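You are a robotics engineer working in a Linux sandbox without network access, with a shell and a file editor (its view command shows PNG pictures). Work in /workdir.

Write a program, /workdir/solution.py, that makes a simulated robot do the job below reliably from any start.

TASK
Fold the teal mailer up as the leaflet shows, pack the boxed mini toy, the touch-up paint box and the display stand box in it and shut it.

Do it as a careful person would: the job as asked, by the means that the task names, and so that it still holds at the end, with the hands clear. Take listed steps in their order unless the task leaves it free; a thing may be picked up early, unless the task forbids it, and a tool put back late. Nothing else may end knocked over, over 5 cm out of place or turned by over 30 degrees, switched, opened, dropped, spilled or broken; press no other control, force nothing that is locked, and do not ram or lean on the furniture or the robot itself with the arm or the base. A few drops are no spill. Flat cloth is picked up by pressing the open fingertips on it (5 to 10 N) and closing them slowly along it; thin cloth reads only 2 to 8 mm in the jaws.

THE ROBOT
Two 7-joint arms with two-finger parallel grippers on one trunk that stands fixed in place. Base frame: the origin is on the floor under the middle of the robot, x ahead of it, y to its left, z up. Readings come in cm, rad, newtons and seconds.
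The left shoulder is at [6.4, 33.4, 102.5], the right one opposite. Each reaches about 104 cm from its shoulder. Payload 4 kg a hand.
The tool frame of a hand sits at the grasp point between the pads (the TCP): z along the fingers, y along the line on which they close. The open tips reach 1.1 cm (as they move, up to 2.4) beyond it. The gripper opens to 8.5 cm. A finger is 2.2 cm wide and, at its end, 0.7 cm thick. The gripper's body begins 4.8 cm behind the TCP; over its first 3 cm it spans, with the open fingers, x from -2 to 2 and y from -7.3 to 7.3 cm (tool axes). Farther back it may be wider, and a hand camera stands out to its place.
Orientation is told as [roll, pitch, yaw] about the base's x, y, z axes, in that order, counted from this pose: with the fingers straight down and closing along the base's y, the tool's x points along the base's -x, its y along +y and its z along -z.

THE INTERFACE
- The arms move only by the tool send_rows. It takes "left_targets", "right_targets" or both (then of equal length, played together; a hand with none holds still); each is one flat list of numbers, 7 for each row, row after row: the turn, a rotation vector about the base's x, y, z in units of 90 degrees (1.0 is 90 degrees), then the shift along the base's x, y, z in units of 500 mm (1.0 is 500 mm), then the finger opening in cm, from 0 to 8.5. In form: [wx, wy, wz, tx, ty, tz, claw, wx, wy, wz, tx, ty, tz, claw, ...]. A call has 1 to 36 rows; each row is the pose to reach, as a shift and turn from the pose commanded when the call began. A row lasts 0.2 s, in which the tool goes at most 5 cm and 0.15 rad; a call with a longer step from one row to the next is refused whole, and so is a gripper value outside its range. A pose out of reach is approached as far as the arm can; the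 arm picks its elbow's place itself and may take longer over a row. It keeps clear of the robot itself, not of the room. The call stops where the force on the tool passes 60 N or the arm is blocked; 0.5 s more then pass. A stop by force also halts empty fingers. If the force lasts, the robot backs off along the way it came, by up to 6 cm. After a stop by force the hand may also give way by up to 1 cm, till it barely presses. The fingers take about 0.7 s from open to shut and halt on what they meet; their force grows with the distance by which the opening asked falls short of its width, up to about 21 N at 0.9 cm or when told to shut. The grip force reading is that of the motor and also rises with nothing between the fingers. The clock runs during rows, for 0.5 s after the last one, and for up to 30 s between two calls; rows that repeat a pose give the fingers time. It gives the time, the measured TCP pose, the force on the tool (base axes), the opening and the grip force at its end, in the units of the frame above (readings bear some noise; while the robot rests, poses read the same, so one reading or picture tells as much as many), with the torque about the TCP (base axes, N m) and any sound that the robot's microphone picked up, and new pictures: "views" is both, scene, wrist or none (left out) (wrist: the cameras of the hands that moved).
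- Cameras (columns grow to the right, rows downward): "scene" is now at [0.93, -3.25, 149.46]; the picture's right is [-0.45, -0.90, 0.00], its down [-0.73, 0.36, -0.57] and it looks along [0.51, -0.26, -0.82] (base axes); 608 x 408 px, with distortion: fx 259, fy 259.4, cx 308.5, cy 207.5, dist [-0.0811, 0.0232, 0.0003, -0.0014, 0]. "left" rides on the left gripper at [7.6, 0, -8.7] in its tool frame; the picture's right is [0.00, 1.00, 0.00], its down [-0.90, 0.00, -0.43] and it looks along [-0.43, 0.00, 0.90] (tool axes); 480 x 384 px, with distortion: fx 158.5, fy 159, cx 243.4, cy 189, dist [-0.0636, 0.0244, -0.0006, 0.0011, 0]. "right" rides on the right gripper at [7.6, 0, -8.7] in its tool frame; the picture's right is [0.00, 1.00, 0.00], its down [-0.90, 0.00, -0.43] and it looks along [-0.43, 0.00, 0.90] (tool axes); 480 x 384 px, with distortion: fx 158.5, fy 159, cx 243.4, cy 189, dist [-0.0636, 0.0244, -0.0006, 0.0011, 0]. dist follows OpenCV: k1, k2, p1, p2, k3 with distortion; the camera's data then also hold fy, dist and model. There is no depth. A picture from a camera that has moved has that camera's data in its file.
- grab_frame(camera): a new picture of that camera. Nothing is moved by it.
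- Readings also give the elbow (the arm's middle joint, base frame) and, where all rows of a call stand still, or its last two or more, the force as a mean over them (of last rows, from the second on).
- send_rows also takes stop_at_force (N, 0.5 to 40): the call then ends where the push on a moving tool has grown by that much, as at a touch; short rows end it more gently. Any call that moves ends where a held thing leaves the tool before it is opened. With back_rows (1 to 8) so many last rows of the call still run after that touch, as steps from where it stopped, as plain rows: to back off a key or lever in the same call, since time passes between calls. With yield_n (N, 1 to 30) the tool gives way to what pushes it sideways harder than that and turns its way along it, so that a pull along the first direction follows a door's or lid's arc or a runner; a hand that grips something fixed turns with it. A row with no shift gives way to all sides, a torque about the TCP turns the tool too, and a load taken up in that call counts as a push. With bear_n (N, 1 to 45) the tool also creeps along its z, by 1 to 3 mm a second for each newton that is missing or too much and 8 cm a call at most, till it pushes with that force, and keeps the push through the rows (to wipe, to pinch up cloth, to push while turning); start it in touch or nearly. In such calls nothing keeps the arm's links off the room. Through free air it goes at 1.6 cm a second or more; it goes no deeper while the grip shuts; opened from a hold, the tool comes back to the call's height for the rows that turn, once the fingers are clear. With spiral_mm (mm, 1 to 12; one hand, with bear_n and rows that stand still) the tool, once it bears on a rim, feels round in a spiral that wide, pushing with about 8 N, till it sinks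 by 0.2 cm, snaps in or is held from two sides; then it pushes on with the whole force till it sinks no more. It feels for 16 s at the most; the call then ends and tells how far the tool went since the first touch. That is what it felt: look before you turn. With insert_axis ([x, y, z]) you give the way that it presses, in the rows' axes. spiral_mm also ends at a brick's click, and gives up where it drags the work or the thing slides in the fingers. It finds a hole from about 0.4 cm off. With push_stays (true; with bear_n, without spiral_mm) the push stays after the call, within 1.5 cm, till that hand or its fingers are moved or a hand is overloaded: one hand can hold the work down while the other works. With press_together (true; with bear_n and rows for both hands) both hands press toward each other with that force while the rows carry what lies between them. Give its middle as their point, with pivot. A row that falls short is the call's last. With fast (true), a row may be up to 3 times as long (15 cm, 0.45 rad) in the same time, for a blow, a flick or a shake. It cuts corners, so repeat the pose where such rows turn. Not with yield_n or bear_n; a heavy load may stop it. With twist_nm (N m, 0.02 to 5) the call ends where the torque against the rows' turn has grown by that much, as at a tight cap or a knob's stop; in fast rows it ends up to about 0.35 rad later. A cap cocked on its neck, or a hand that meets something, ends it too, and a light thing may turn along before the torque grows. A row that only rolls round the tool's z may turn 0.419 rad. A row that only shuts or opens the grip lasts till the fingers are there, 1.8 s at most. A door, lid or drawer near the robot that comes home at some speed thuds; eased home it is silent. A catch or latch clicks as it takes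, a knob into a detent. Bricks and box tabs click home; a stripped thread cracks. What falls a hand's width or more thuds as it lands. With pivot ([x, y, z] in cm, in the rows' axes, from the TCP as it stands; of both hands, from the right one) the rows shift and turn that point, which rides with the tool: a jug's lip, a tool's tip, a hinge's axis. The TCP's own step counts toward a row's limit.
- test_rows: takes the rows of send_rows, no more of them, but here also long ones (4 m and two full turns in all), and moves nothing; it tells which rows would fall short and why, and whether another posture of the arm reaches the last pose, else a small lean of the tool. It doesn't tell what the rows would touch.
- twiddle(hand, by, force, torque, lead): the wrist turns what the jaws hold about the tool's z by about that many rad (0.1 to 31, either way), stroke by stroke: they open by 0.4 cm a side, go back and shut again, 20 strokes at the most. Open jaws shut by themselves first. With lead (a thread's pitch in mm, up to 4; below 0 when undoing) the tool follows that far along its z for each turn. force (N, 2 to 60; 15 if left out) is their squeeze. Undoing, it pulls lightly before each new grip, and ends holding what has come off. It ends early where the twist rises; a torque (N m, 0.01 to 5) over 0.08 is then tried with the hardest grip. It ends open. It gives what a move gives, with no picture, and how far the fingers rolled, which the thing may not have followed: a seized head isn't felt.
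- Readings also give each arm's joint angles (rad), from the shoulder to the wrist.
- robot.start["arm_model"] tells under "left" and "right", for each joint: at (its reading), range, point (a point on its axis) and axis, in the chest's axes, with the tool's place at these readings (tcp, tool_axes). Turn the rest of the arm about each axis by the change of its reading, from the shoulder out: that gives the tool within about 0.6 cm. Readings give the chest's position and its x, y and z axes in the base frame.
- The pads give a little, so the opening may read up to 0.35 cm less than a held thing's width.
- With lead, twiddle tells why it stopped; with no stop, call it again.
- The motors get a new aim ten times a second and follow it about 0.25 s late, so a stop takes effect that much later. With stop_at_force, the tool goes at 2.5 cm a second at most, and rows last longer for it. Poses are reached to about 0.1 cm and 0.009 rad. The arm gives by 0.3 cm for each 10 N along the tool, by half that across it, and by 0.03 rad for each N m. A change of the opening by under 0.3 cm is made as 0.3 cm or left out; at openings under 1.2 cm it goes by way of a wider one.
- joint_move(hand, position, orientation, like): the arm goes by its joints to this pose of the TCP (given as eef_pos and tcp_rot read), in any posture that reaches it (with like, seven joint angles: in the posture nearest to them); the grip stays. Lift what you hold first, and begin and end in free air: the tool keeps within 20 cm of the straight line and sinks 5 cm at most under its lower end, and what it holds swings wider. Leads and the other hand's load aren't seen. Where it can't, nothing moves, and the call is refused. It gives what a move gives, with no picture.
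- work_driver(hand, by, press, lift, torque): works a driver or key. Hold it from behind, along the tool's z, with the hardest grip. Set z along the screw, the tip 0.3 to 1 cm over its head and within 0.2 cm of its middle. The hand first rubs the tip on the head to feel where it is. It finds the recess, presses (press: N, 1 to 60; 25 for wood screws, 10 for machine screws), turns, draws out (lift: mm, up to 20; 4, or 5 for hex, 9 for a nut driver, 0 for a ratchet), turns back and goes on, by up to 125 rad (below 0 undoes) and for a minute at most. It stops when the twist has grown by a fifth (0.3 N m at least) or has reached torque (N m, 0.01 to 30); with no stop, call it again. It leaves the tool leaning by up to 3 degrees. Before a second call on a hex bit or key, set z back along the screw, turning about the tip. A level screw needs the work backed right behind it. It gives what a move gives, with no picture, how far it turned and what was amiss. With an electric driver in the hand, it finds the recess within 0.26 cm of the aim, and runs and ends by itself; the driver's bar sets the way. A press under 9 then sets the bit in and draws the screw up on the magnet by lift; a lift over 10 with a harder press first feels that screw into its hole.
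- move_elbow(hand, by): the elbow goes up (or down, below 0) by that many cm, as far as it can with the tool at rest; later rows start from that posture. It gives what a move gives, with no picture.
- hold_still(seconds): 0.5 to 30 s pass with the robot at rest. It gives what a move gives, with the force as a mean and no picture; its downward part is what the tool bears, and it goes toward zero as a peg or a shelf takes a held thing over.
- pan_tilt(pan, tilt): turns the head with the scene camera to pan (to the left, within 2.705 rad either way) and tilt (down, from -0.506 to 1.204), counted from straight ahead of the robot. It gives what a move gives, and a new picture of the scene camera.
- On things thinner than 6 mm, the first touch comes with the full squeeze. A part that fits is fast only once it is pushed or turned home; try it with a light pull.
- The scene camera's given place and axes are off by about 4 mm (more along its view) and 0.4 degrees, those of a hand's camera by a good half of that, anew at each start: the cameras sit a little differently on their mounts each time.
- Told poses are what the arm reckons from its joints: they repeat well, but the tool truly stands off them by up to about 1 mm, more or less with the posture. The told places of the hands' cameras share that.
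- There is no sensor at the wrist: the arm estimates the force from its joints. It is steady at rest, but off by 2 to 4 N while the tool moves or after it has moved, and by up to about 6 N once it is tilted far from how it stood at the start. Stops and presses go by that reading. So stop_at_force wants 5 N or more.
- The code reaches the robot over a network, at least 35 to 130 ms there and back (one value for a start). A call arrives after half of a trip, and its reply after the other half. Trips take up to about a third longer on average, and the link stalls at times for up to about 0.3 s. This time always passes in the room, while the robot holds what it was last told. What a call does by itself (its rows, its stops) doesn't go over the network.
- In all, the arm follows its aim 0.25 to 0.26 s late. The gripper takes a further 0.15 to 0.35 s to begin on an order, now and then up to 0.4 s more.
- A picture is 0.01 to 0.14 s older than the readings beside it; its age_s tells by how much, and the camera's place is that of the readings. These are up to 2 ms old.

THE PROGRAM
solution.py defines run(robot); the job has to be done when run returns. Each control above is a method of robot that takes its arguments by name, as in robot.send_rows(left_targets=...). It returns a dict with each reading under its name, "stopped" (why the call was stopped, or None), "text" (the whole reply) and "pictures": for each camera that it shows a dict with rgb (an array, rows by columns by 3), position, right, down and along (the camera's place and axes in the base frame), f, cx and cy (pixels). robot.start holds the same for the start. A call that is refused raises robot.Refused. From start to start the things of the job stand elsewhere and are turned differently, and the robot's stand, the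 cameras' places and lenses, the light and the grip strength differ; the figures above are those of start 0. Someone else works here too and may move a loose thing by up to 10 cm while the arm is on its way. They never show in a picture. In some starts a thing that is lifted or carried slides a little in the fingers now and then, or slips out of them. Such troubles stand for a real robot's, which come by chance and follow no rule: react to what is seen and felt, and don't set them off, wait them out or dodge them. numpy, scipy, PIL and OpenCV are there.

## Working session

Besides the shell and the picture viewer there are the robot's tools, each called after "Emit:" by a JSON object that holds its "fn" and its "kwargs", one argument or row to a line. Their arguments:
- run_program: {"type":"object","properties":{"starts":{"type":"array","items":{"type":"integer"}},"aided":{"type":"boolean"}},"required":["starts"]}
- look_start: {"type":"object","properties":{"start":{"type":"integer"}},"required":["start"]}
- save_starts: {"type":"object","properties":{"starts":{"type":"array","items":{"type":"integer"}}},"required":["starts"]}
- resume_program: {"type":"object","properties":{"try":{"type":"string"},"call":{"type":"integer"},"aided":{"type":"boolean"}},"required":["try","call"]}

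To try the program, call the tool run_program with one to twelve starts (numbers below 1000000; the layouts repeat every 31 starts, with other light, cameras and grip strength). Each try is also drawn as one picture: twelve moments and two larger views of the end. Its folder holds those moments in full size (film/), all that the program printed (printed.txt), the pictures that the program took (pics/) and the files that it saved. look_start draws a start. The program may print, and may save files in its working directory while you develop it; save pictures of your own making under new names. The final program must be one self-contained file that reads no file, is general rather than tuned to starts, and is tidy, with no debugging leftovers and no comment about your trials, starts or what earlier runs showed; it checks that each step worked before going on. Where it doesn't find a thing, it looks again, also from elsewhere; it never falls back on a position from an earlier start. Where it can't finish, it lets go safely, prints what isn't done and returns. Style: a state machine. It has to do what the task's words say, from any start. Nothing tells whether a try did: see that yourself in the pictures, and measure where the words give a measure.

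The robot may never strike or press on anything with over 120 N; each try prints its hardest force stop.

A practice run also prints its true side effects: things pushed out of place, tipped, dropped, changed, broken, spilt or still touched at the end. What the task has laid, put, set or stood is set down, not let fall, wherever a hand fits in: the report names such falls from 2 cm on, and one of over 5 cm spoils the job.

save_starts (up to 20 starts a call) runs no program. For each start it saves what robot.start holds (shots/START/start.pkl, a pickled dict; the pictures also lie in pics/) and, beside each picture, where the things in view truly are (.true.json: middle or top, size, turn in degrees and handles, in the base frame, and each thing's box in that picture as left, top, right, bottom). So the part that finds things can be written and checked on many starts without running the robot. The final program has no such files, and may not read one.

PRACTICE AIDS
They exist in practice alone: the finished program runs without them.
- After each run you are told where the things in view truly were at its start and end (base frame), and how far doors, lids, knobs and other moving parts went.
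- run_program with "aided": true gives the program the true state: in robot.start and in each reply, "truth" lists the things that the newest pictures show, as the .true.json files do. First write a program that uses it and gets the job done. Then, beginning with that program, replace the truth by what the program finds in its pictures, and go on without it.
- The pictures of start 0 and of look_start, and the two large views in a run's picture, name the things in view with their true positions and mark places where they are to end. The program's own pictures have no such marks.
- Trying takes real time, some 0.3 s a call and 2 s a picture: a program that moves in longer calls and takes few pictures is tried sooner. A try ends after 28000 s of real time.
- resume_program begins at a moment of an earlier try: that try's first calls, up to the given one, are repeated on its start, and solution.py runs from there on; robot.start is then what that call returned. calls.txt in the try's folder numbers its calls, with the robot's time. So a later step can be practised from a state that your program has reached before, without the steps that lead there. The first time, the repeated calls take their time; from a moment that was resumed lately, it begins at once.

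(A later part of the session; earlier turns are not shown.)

```bash
cd /workdir && ls && wc -l src/*
```

```text
armdata.py
build.sh
ck.py
clr.py
des.py
dev.py
dev_tail.py
ed.py
exp.py
final.py
geo.py
jt.py
lay.py
lg.py
lib0.py
lib1.py
mall.sh
mk.sh
mock.py
mock2.py
mockjob.py
mv.py
ops.py
ops_v1.py
pc.py
pics
pn.py
res.py
runs
rv.py
sh.py
shots
smoke.py
solution.py
src
start0
t.py
t1.py
t2.py
t3.py
t4.py
t5.py
t6.py
t6b.py
t7.py
t8.py
t9.py
tmp
v.png
vt.py
vt2.py
vt3.py
vt4.py
vt5.py
x1.py
x2.py
x3.py
x_grip.py
   343 src/a_geom.py
   394 src/b_vision.py
   284 src/c_moves.py
   223 src/d_plan.py
   206 src/e_hands.py
   691 src/f_job.py
  2141 total
```

```bash
cd /workdir && cat src/e_hands.py
```

```text
# ---------------------------------------------------------------- driving the arms

class Hands:
    """Moves the two hands through poses in the base frame and keeps their readings."""

    def __init__(self, robot):
        self.robot, self.readings, self.clicks = robot, dict(robot.start), 0
        self.arms = {s: Arm(robot.start, HAND[s]) for s in SIDES}
        self.sent = {s: self.measured(s, min(8.5, self.read(s, 'gripper_width'))) for s in SIDES}

    def read(self, side, name):
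        return self.readings[HAND[side] + '_' + name]

    def measured(self, side, width):
        R = tool_axes(self.read(side, 'tcp_rot'))
        return Pose(vec(self.read(side, 'eef_pos')) + R[:, 2] * tip_length(width), R, width)

    def take_in(self, reply):
        self.readings.update(reply)
        self.clicks += sum(line.count('click') for line in reply['text'].splitlines() if line.startswith('heard'))

    def wait(self, seconds):
        self.take_in(self.robot.hold_still(seconds=seconds))
        if self.readings['stopped']:
            self.resync(SIDES)

    def rows(self, paths, step):
        """The paths cut into rows, with the hands passing their n-th poses together."""
        rows = {s: [self.sent[s]] for s in paths}
        for goals in zip(*paths.values()):
            legs = [(rows[s][-1], goal, rotvec(goal.R @ rows[s][-1].R.T)) for s, goal in zip(paths, goals)]
            count = 1 + int(max(max(length(b.p - a.p) / step, length(spin) / min(0.12, 0.04 + step / 20),
                                    abs(b.w - a.w) / 2) for a, b, spin in legs))
            for s, (a, b, spin) in zip(paths, legs):
                rows[s] += [Pose(a.p + share * (b.p - a.p), Rotation.from_rotvec(share * spin).as_matrix() @ a.R,
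                                 a.w + share * (b.w - a.w)) for share in np.arange(1, count + 1) / count]
        return {s: poses[1:] for s, poses in rows.items()}

    def row(self, side, pose):
        start = self.sent[side]
        shift = pose.p - pose.R[:, 2] * tip_length(pose.w) - start.p + start.R[:, 2] * tip_length(start.w)
        return np.r_[rotvec(pose.R @ start.R.T) / (np.pi / 2), shift / 50, np.clip(pose.w, 0, 8.5)]

    def move(self, paths, step=3.5, touch=None):
        """Plays {side: poses}. With 'touch' it ends at that force and tells so. A stop for what has left
        the fingers is passed over, as the callers check their grips, and a hand that was pressing presses
        again; any other stop is trouble."""
        rows = self.rows(paths, step)
        options, lead = {'stop_at_force': touch} if touch else {}, next(iter(rows))
        while rows[lead]:
            batch = {s: poses[:36] for s, poses in rows.items()}
            targets = {HAND[s] + '_targets': np.concatenate([self.row(s, pose) for pose in poses]).tolist()
                       for s, poses in batch.items()}
            self.take_in(self.robot.send_rows(**targets, **options))
            stopped = self.readings['stopped'] or ''
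            row = re.search(r'row (\d+)', stopped)
            done = int(row.group(1)) if row else len(batch[lead])
            self.sent.update({s: poses[:done][-1] for s, poses in batch.items()})
            resting = {s: [self.sent[s]] * 2 for s in SIDES if s not in rows and HAND[s] + ' hand' in stopped}
            if stopped:
                self.resync(SIDES if 'limit' in stopped else [*rows, *resting])
            if 'left the' in stopped:
                if resting:
                    self.move(resting, 0.6)
                return self.move({s: poses[done:] or poses[-1:] for s, poses in rows.items()}, step, touch)
            if stopped and touch and length(self.force(lead)) < 40:
                return True
            if stopped or any(self.lag(s) > 0.7 + length(self.force(s)) / 11 for s in rows):
                self.resync(rows)
                raise Trouble(stopped or 'a hand fell short of its goal')
            rows = {s: poses[done:] for s, poses in rows.items()}
        return False

    def follow(self, side, route, table):
        """Goes along a route through free air. An elbow may swing out toward the wall on the way, so near
        the wall the legs are short, and the elbow is raised between them."""
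        rows = self.rows({side: route}, 3.5)[side]
        while rows:
            count = int(np.clip((table.gap(vec(self.read(side, 'elbow'))) - 10) / 2, 4, 36))
            self.move({side: rows[:count]})
            rows = rows[count:]
            if table.gap(vec(self.read(side, 'elbow'))) < 17:
                with suppress(self.robot.Refused):
                    self.take_in(self.robot.move_elbow(hand=HAND[side], by=10))

    def can_follow(self, side, poses, table):
        """Whether an arm can get through these poses from the posture that it has. One whose wrist runs
        out of range swings its elbow instead, for which there is no room near the wall."""
        arm, poses = self.arms[side], self.rows({side: poses}, 2)[side]
        poses = poses[::-1 - len(poses) // 36][::-1]
        if table.gap(arm.shoulder) < 52 and max(arm.strain(poses, self.read(side, 'joint angles'))) > 0.4:
            return False
        targets = {HAND[side] + '_targets': np.concatenate([self.row(side, pose) for pose in poses]).tolist()}
        return 'fall short' not in self.robot.test_rows(**targets)['text']

    def force(self, side):
        return vec(self.read(side, 'contact_force'))

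    def lag(self, side):
        sent, now = self.sent[side], self.measured(side, self.sent[side].w)
        return length(sent.p - now.p) + 3 * length(rotvec(sent.R @ now.R.T))

    def resync(self, sides):
        for s in sides:
            self.sent[s] = self.measured(s, self.sent[s].w)

    def grip(self, side, width):
        """Sets the opening with the fingertips in place, and returns the opening reached."""
        self.move({side: [self.sent[side]._replace(w=width)] * 5})
        return self.read(side, 'gripper_width')

    def clasp(self, side, width):
        """Shuts the fingers on a light carton by small steps, till the motor just feels it, and tells whether
        that was at this width. The jaws take no step under 0.3 cm, so they back off before each finer one."""
        coarse = np.arange(0.25, self.sent[side].w - width - 0.3, 0.32)[::-1]
        for spare in (*coarse, *np.arange(-0.1, -0.5, -0.07)):
            if spare < -0.15:
                self.grip(side, width + spare + 0.45)
            self.grip(side, width + spare)
            if self.read(side, 'gripper_force') > 1.5:
                return spare < 0
        return False

    def solids(self):
        """Boxes, by their corners, around both hands and arms."""
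        boxes = []
        for s in SIDES:
            hand = self.measured(s, self.read(s, 'gripper_width'))
            boxes += [box_corners(low - 0.6, high + 0.6) @ hand.R.T + hand.p for low, high in zip(*hand_boxes(hand.w))]
            boxes += [box_corners(p - 5.5, p + 5.5) for p in self.arms[s].links(self.read(s, 'joint angles'))]
        return boxes

    def routes(self, side, goal, detours):
        """Ways up, across and down to a goal, the lowest and straightest first."""
        start = self.sent[side]
        (heading, lean), (end_heading, end_lean) = unaim(start.R), unaim(goal.R)
        spin = wrap(end_heading - heading)
        spin = min((spin, spin - np.copysign(360, spin)), key=lambda way: self.strain(side, goal, way) + abs(way) / 400)
        least = max(min(start.p[2], goal.p[2]), TABLE_Z + 3.5)
        heights = [least] + [TABLE_Z + z for z in (9, 14, 20, 27, 33) if TABLE_Z + z > least + 1]
        for height, via, haste in product(heights, [[]] + [[point] for point in detours], (1, 0.4, 2.5)):
            corners = vec([(*start.p[:2], max(start.p[2], height))] + [(*point[:2], height) for point in via]
                          + [(*goal.p[:2], max(goal.p[2], height))])
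            gone = np.r_[0, np.cumsum(length(np.diff(corners, axis=0)) + 0.01)]
            route = []
            for share in np.linspace(0, 1, 2 + int(max(gone[-1] / 4, abs(spin) / 18, length(end_lean - lean) / 12))):
                turned = share if haste == 1 else np.interp(share, (0, 1 / (1 + haste), 1), (0, haste / (1 + haste), 1))
                tilt = lean + turned * (end_lean - lean)
                point = vec([np.interp(share * gone[-1], gone, column) for column in corners.T])
                route.append(Pose(point, aim(heading + turned * spin, bearing(tilt), length(tilt)),
                                  goal.w if share > 0.5 else start.w))
            yield route + [goal]

    def strain(self, side, goal, spin):
        """The strain on the wrist at a goal, if the camera swung by this much on the way."""
        start, poses = self.sent[side], []
        (heading, lean), end_lean = unaim(start.R), unaim(goal.R)[1]
        for share in np.linspace(0, 1, 3 + int(abs(spin) / 40))[1:]:
            tilt = lean + share * (end_lean - lean)
            R = aim(heading + share * spin, bearing(tilt), length(tilt))
            poses.append(Pose(start.p + share * (goal.p - start.p), R, goal.w))
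        return 3 * self.arms[side].strain(poses, self.read(side, 'joint angles'))[-1]

    def other_arm_gap(self, side, pose):
        other, links = self.sent[-side], self.arms[-side].links(self.read(-side, 'joint angles'))
        return min(hand_gap(pose, hand_points(other).reshape(-1, 3)), hand_gap(pose, links) - 5.5)

    def plan(self, side, goal, scenery, table, detours=(), loaded=False):
        """The first route that keeps 2 cm from the scenery, the leaflet and the other arm, or else the one
        that comes nearest to that. A loaded hand keeps low and over the table, in case its load slips."""
        links = self.arms[-side].links(self.read(-side, 'joint angles'))
        scenery = np.vstack([scenery, hand_points(self.sent[-side]).reshape(-1, 3)])

        def gap(pose):
            gaps = [hand_gap(pose, scenery), hand_gap(pose, links) - 5.5, table.gap(hand_points(pose)).min(),
                    self.arms[side].forearm_gap(pose, scenery)]
            return min(gaps + ([load_gap(pose, scenery), table.inside(pose.p) - 2] if loaded else []))

        ends, best = [(pose, gap(pose)) for pose in (self.sent[side], goal)], (np.inf, None)
        for route in self.routes(side, goal, detours):
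            shortfall = loaded * 0.15 * max(0, route[1].p[2] - max(end.p[2] for end, _ in ends))
            for pose in self.rows({side: route}, 3)[side]:
                wanted = min([2] + [clear + 0.25 * length(pose.p - end.p) - 0.3 for end, clear in ends])
                shortfall = max(shortfall, wanted - gap(pose), -1 - self.arms[side].margin(wrist_of(pose)))
                if shortfall > best[0] - 0.1:
                    break
            else:
                best = shortfall, route
                if not shortfall:
                    break
        return best[1]

    def twisted(self, side):
        """Whether an arm's shoulder or wrist has swung over to the side where its joints soon run out."""
        joints = vec(self.read(side, 'joint angles'))
        return joints[1] < 0 or np.abs(joints).max() > 2.75 or (joints[5] < -0.2 and abs(joints[4]) > 1.6)

    def unwind(self, side, pose, posture=EASY_POSTURE):
        """Takes a hand to a pose in free air by its joints, into about this posture."""
        place = {'position': (pose.p - pose.R[:, 2] * tip_length(self.sent[side].w)).tolist(),
                 'orientation': Rotation.from_matrix(pose.R @ READING_AXES).as_euler('xyz').tolist()}
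        with suppress(self.robot.Refused):
            self.take_in(self.robot.joint_move(hand=HAND[side], like=posture.tolist(), **place))
            self.resync([side])
```

```bash
cd /workdir && sed -n 1,360p src/f_job.py
```

```text
# ---------------------------------------------------------------- the job

CREASE_RANGE = {'back': (0, 100), 'front': (0, 100), 'lid': (-20, 95), 'flap': (0, 120)}
SHUT_SIDE = ('outer', 'top', 'inner')
WALLS_UP = {'front': 90, 'back': 89, **{(part, s): 90 for s in SIDES for part in ('front ear', 'back ear') + SHUT_SIDE}}
BACK_BENDS = (171, 166, 172, 176)
CARRY_HEIGHT = 3.2
DOUBTFUL, CERTAIN = 0.79, 0.84
PACKING_SIDE = {'display stand box': 1, 'touch-up paint box': -1, 'boxed mini toy': 0}


class Job:
    """A state machine. Each state first checks what was last seen: where its aim is met it names the
    next state, and otherwise it acts, looks again and stays."""

    TRIES = {'clear the way': 11, 'overhang': 6, 'ears': 8, 'side walls': 6, 'pack': 14, 'wings': 6, 'shut': 7}

    def __init__(self, robot):
        self.robot, self.hands = robot, Hands(robot)
        self.states = {'survey': self.survey, 'clear the way': self.clear_the_way, 'overhang': self.overhang,
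                       'back crease': self.back_crease, 'front wall': self.front_wall,
                       'work place': self.work_place, 'back wall': self.back_wall, 'ears': self.ears,
                       'side walls': self.side_walls, 'pack': self.pack, 'lid place': self.lid_place,
                       'wings': self.wings, 'flap': self.flap, 'shut': self.shut, 'press home': self.press_home}
        self.state, self.tries = 'survey', Counter()
        self.frame = self.table = self.planner = self.carried = None
        self.mounts, self.seen = {}, []
        self.angles, self.loose = {'lid': 0}, []
        self.items, self.packed, self.locked = {}, [], []

    def run(self):
        while self.state != 'done':
            self.tries[self.state] += 1
            if self.tries[self.state] > self.TRIES.get(self.state, 4) + 1:
                names = list(self.states)
                print('Not done:', ', '.join(names[names.index(self.state):]))
                return
            try:
                self.state = self.states[self.state]() or self.state
            except (Trouble, self.robot.Refused) as trouble:
                print(f'{self.state}: {trouble}')
                self.recover()
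        print('The mailer is folded, packed and shut.')

    def recover(self):
        if self.planner:
            sides = sorted(SIDES, key=lambda s: self.hands.force(s)[2])
            for step in (self.put_down, *(partial(self.let_go, s) for s in sides), self.look):
                try:
                    step()
                except (Trouble, self.robot.Refused) as trouble:
                    print(f'recovering: {trouble}')

    # ---- looking

    def view(self, camera='scene'):
        picture = self.robot.grab_frame(camera=camera)['pictures'][camera]
        return View(picture, self.hands.solids(), camera, self.mounts.get(camera, np.zeros(6)))

    def views(self):
        return [self.view(camera) for camera in CAMERAS]

    def card(self, frame=None, angles=None):
        return np.vstack([cover(o) for o in mailer_outlines(frame or self.frame, self.angles if angles is None else angles)])

    def item_points(self, but=None):
        tops = [item.frame.to_base(cover(item_corners(item.size)[[1, 3, 7, 5]]) - (0, 0, drop))
                for name, item in self.items.items() if name != but for drop in (0, 1)]
        return np.vstack(tops + [np.zeros((0, 3))])

    def scenery(self, but=None):
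        return np.vstack([self.card(), self.item_points(but)])

    def stand_by(self, sides=SIDES):
        for s in sorted(sides, key=lambda s: self.hands.sent[s].p[2]):
            goal = self.planner.look_pose(s, self.frame, self.card())
            if length(goal.p - self.hands.sent[s].p) > 2.5 or self.hands.sent[s].w:
                self.travel(s, goal)

    def look(self):
        """Brings both hands aside, and finds the mailer and the angles of its loose creases."""
        for _ in range(3):
            if self.angles.get('rocked'):
                self.settle()
            self.stand_by()
            views = self.seen = self.views()
            if not self.measure(views):
                last, shifts = self.frame, product(*[(0, -4, 4, -8, 8, -12, 12)] * 2, (0, -15, 15, -30, 30))
                self.frame = search_mailer(views[0], [last.moved(*shift) for shift in shifts], self.angles, self.table.leaflet)
                if not self.measure(views):
                    self.frame = last
            elif not self.angles.get('rocked'):
                return views
        raise Trouble('the mailer does not look as it should')

    def settle(self):
        """Presses the base of a blank that has rocked back onto its lid down again."""
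        pin = max((pin_base(s) for s in SIDES), key=lambda pin: min(
            3, self.planner.room(poses_of(pin), self.frame.origin, self.frame.yaw)[0]) - self.hands.sent[pin.side].p[2] / 50)
        self.get_ready(pin.side, [raised(pin.pose, 5)])
        self.go(pin.side, [pin.pose], 0.6)
        self.angles['rocked'] = 0
        self.lift(pin.side, 6)

    def measure(self, views):
        """Fits the mailer's place and its loose creases to the views; tells whether they agree with it."""
        matches = mailer_matches(views, self.frame, self.angles, self.table.leaflet, 9, 2)
        frame, angles = self.frame, dict(self.angles)

        def score(change):
            return sum(m.score(mailer_outlines(frame, {**angles, **change})) for m in matches)
        for _ in range(2):
            if 10 < angles.get('back', 0) < 55:
                angles['rocked'] = max((0, 1), key=lambda rocked: score({'rocked': rocked}))
            for crease in self.loose:
                low, high = CREASE_RANGE.get(crease, (-10, 100))
                expected = self.angles.get(crease, 0)
                angles[crease] = max([expected] + list(range(low, high + 1, 10)),
                                     key=lambda a: score({crease: a}) - min(30, abs(a - expected)))
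            frame, angles = fit_mailer(matches, frame, angles, self.loose)
        agrees = matches[0].agreement(mailer_outlines(frame, angles))[0] > 0.75
        if agrees:
            self.frame, self.angles = frame, angles
        return agrees

    def check_unmoved(self):
        matches = mailer_matches([self.view()], self.frame, self.angles, self.table.leaflet, 6, 2)
        frame = fit_mailer(matches, self.frame, self.angles)[0]
        fits = [matches[0].agreement(mailer_outlines(f, self.angles))[0] for f in (self.frame, frame)]
        if fits[0] < 0.66 or (frame.apart(self.frame) > 1.5 and fits[1] > fits[0] + 0.03):
            raise Trouble('the mailer has moved')

    def on_the_table(self, point):
        return self.table.inside(point) > -25 and self.table.gap(point) > 0 and not (self.locked and self.in_the_box(point))

    def in_the_box(self, points):
        return box_distance(self.frame.from_base(points)[..., :2], (-8.6, -6), (8.6, 6)) < 0

    def is_packed(self, name, views):
        """An item that was set in counts unless it shows only outside; one that was lost, if it shows only inside."""
        if name in self.items:
            return False
        patches = [shrink(view.item_colour(name) & enclosed(view.teal()), 1) for view in views]
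        inside = any(self.in_the_box(view.lift(patch, 2)).sum() > 12 for view, patch in zip(views, patches))
        outside = any(trust(find_item(view, name, self.on_the_table)) > DOUBTFUL for view in views)
        return (inside or not outside) if name in self.packed else (inside and not outside)

    def find_items(self, views, needed=ITEMS):
        """Finds the items on the table; for those that are needed it looks from other places too."""
        sure = set(self.packed) | {name for name, item in self.items.items() if item.close_up}
        least = {name: DOUBTFUL * (name in self.items) for name in ITEMS}
        for swing in (0, 35, -35):
            for s in SIDES if swing else ():
                pose, spin = self.planner.look_pose(s, self.frame, self.card()), rz(swing * s)
                pose = Pose(self.frame.origin + spin @ (pose.p - self.frame.origin) + (0, 0, 8), spin @ pose.R, 0)
                if self.planner.hand_room(s, pose) > 0:
                    self.travel(s, pose)
            for name, view in product(ITEMS, self.views() if swing else views):
                found = name not in sure and find_item(view, name, self.on_the_table)
                if found and trust(found) > least[name]:
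                    self.items[name], least[name] = found, trust(found)
                    sure |= {name} if trust(found) > CERTAIN else set()
            if sure >= set(needed):
                return
        if any(name not in self.items for name in needed):
            raise Trouble('not in sight: ' + ', '.join(name for name in needed if name not in self.items))

    # ---- moving, in the mailer's frame

    def go(self, side, poses, step=1.3, frame=None, touch=None):
        return self.hands.move({side: [(frame or self.frame).place(pose) for pose in poses]}, step, touch)

    def travel(self, side, goal, but=None, untwist=True):
        """Takes a hand through free air to a goal; the other hand makes way first, if it is idle."""
        if untwist and self.idle(side) and self.hands.twisted(side) and length(goal.p - self.hands.sent[side].p) > 12:
            self.make_way(side, [self.hands.sent[-side]])
        detours = self.frame.to_base([(25 * side, -4, 0), (18 * side, -16, 0), (25 * side, 14, 0)])
        task = side, goal, self.scenery(but), self.table, detours, self.loaded(side)
        route = self.hands.plan(*task)
        if self.idle(-side) and min(self.hands.other_arm_gap(side, pose) for pose in route) < 5:
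            self.make_way(-side, route)
            route = self.hands.plan(*task)
        self.hands.follow(side, route, self.table)

    def loaded(self, side):
        return bool(self.carried) and self.carried.side == side

    def idle(self, side):
        return self.hands.sent[side].p[2] > TABLE_Z + 12.5 and not self.loaded(side)

    def make_way(self, side, poses):
        """Takes a hand back, away from these poses of the other one, and untwists its arm there."""
        points = np.vstack([hand_points(pose).reshape(-1, 3)[::7] for pose in poses] + [self.card()])
        goal = self.planner.aside(side, points)
        if length(goal.p - self.hands.sent[side].p) > 1:
            try:
                self.hands.follow(side, self.hands.plan(side, goal, self.scenery(), self.table), self.table)
            except Trouble:
                if not self.idle(side):
                    raise
                self.hands.unwind(side, goal)
        if self.hands.twisted(side):
            self.hands.unwind(side, goal)

    def approach(self, side, pose, then=()):
        """Goes to a pose by the mailer, and makes sure on the way that the mailer is still there."""
        self.travel(side, self.frame.place(raised(pose, max(3, 10 - pose.p[2]))))
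        self.check_unmoved()
        self.get_ready(side, [pose, *then])

    def get_ready(self, side, path):
        """Goes to the start of a path. An arm that could not follow it from there takes another posture, high up."""
        arm, path = self.hands.arms[side], [self.frame.place(pose) for pose in path]
        self.travel(side, path[0])
        if path[1:] and not self.hands.can_follow(side, path[1:], self.table):
            high = raised(path[0], TABLE_Z + 35 - path[0].p[2])
            home = (arm.shoulder - wrist_of(high)) * (1, 1, 0)
            high = high._replace(p=high.p + home / length(home) * max(0, length(arm.shoulder - wrist_of(high)) - 66))
            self.travel(side, high)
            way = self.hands.rows({side: path}, 5)[side]
            self.hands.unwind(side, high, arm.best_posture([high] + way, self.table))
            self.travel(side, path[0], untwist=False)

    def lift(self, side, height):
        pose = self.hands.sent[side]
        self.hands.move({side: [raised(pose, max(0, TABLE_Z + height - pose.p[2]))]})

    def let_go(self, side):
        """Opens a hand that is at work and draws it back along its fingers, then up."""
        if not self.idle(side) or length(self.frame.from_base(self.hands.sent[side].p)[:2]) < 15:
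            self.hands.grip(side, min(8.5, max(self.hands.sent[side].w, self.hands.read(side, 'gripper_width') + 2.5)))
            pose = self.hands.sent[side]
            self.hands.move({side: [pose._replace(p=pose.p - 6 * pose.R[:, 2])]}, 1.5)
            self.lift(side, 13)

    def pin(self, pin):
        self.approach(pin.side, raised(pin.pose, 0.8))
        self.press(pin, self.frame)

    def press(self, pin, frame):
        """An arm that presses down slips away from its shoulder, so it aims back toward it."""
        home = (frame.from_base(self.hands.arms[pin.side].shoulder) - pin.pose.p) * (1, 1, 0)
        aimed = pin.pose.p + 0.2 * pin.depth * home / length(home) + (0, 0, 2 * HALF_CARD - pin.depth)
        self.go(pin.side, [pin.pose._replace(p=aimed)], 0.6, frame)
        if self.hands.force(pin.side)[2] < 8 * pin.depth - 3:
            raise Trouble('the finger bears on nothing')

    def drag(self, side, start, end):
        """Takes pressing fingertips along from one place of a frame to another, and a little farther, as they slip."""
        pose, beyond = self.hands.sent[side], start.toward(end, 1.3 + 0.8 / start.apart(end))
        self.hands.move({side: [frame.place(start.local(pose)) for frame in way_between(start, beyond)]}, 0.8)
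        self.lift(side, pose.p[2] - TABLE_Z + 4)

    def stroke(self, stroke, expected, step=1.3):
        self.get_ready(stroke.side, stroke.out + stroke.back)
        self.go(stroke.side, stroke.out[1:], step)
        self.hands.wait(stroke.seconds)
        self.go(stroke.side, stroke.back, 2)
        self.angles.update(expected)

    def around_front_wall(self, side, lean):
        """Open fingers on either side of the front wall, as it leans."""
        return on_front_wall(side, 4.5, -6.25 - 5 * cos(self.angles['front']), lean)

    def hold_front_wall(self, side, lean=36, then=()):
        around, grip = self.around_front_wall(side, lean), on_front_wall(side, lean=lean)
        self.approach(side, raised(around, 4.5), [grip, *then])
        self.go(side, [around, grip._replace(p=(around.p + grip.p) / 2, w=1.5), grip], 2)
        if not 0.15 < self.hands.grip(side, 0) < 0.8:
            raise Trouble('the front wall is not in the fingers')

    def release_front_wall(self, side, lean=36):
        around = self.around_front_wall(side, lean)
        self.go(side, [around] * 4 + [raised(around, 6)], 2)

    def carry_mailer(self, place):
        """Slides the mailer to a place by its front wall."""
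        way = way_between(self.frame, place)
        side, lean = max(product(SIDES, (0, 18, 36)), key=lambda how: min(
            [self.planner.hand_room(how[0], frame.place(on_front_wall(how[0], lean=how[1]))) for frame in way] + [6]) - how[1] / 50)
        grip = on_front_wall(side, lean=lean)
        self.make_way(-side, [frame.place(grip) for frame in way])
        path = [self.frame.local(frame.place(raised(grip, 0.2))) for frame in way]
        self.hold_front_wall(side, lean, path)
        self.go(side, path + [raised(path[-1], -0.2)], 1.0)
        self.frame = place
        self.release_front_wall(side, lean)
        self.look()

    # ---- handling the items

    def close_look(self, name, side):
        """An item that lies under a hand, as that hand's camera or else the head sees it."""
        expected = self.items.pop(name).frame
        for camera in (HAND[side], 'scene'):
            view = self.view(camera)
            found = find_item(view, name, lambda point: length(point - expected.origin) < 16)
            if found and found.in_sight > 0.6:
                found = found if camera == 'scene' else fit_top(view, found)
                frame = Frame(found.frame.x, found.frame.y, expected.yaw + wrap(2 * (found.frame.yaw - expected.yaw)) / 2)
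                self.items[name] = found._replace(frame=frame, close_up=True)
                return self.items[name]
        raise Trouble(f'the {name} is gone')

    def pick(self, name, grasp):
        """Takes an item up, after a last look at it from close by."""
        item, side = self.items[name], grasp.side
        hover = drawn_back(grasp.pose)
        self.travel(side, item.frame.place(hover), but=name)
        seen = self.close_look(name, side)
        in_reach = self.planner.hand_room(side, seen.frame.place(grasp.pose)) > -0.3
        if seen.frame.apart(item.frame, 3) > 2.5 or seen.size != item.size or not in_reach:
            raise Trouble(f'the {name} is not where it seemed to be')
        self.items[name] = seen._replace(close_up=False)
        if self.go(side, [hover, grasp.pose], 1, seen.frame, touch=8):
            raise Trouble(f'the fingers met something by the {name}')
        if not self.hands.clasp(side, grasp.width):
            raise Trouble(f'the {name} is not in the fingers')
        self.carried = grasp
        del self.items[name]
        self.hands.move({side: [raised(self.hands.sent[side], CARRY_HEIGHT)]}, 1)

    def check_load(self):
        if self.hands.read(self.carried.side, 'gripper_force') < 0.4:
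            raise Trouble('the item has slipped in the fingers')

    def carry(self, goal):
        self.check_load()
        self.travel(self.carried.side, goal._replace(w=self.hands.sent[self.carried.side].w))
        self.check_load()

    def put_down(self, floor=0.0, spare=2.0):
        """Lowers what is carried, straight down, till it stands, and lets go of it."""
        if self.carried:
            (side, held, width), pose = self.carried, self.hands.sent[self.carried.side]
            self.carried = None
            for above, step in ((0.4, 0.6), (-0.1, 0.12)):
                if self.hands.move({side: [raised(pose, TABLE_Z + floor + held.p[2] + above - pose.p[2])]}, step, touch=7):
                    break
            self.hands.grip(side, min(8.5, width + spare))
            self.hands.move({side: [raised(self.hands.sent[side], 3)]}, 1)

    def shift_item(self, name, keep_out, mailer):
        return self.park(name, keep_out, mailer) or self.fetch(name)

    def park(self, name, keep_out, mailer):
        """Sets an item down where it is out of the way and can be packed from."""
        item, others = self.items[name], [item for other, item in self.items.items() if other != name]
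        later = np.vstack([self.card(mailer, WALLS_UP), self.item_points(name)])
        grasp, place = self.planner.parking(item, others, keep_out, self.scenery(name), later)
        if not grasp:
            return False
        self.pick(name, grasp)
        self.carry(place.place(raised(grasp.pose, CARRY_HEIGHT)))
        self.put_down()
        self.items[name] = item._replace(frame=place, close_up=False)
        return True
```

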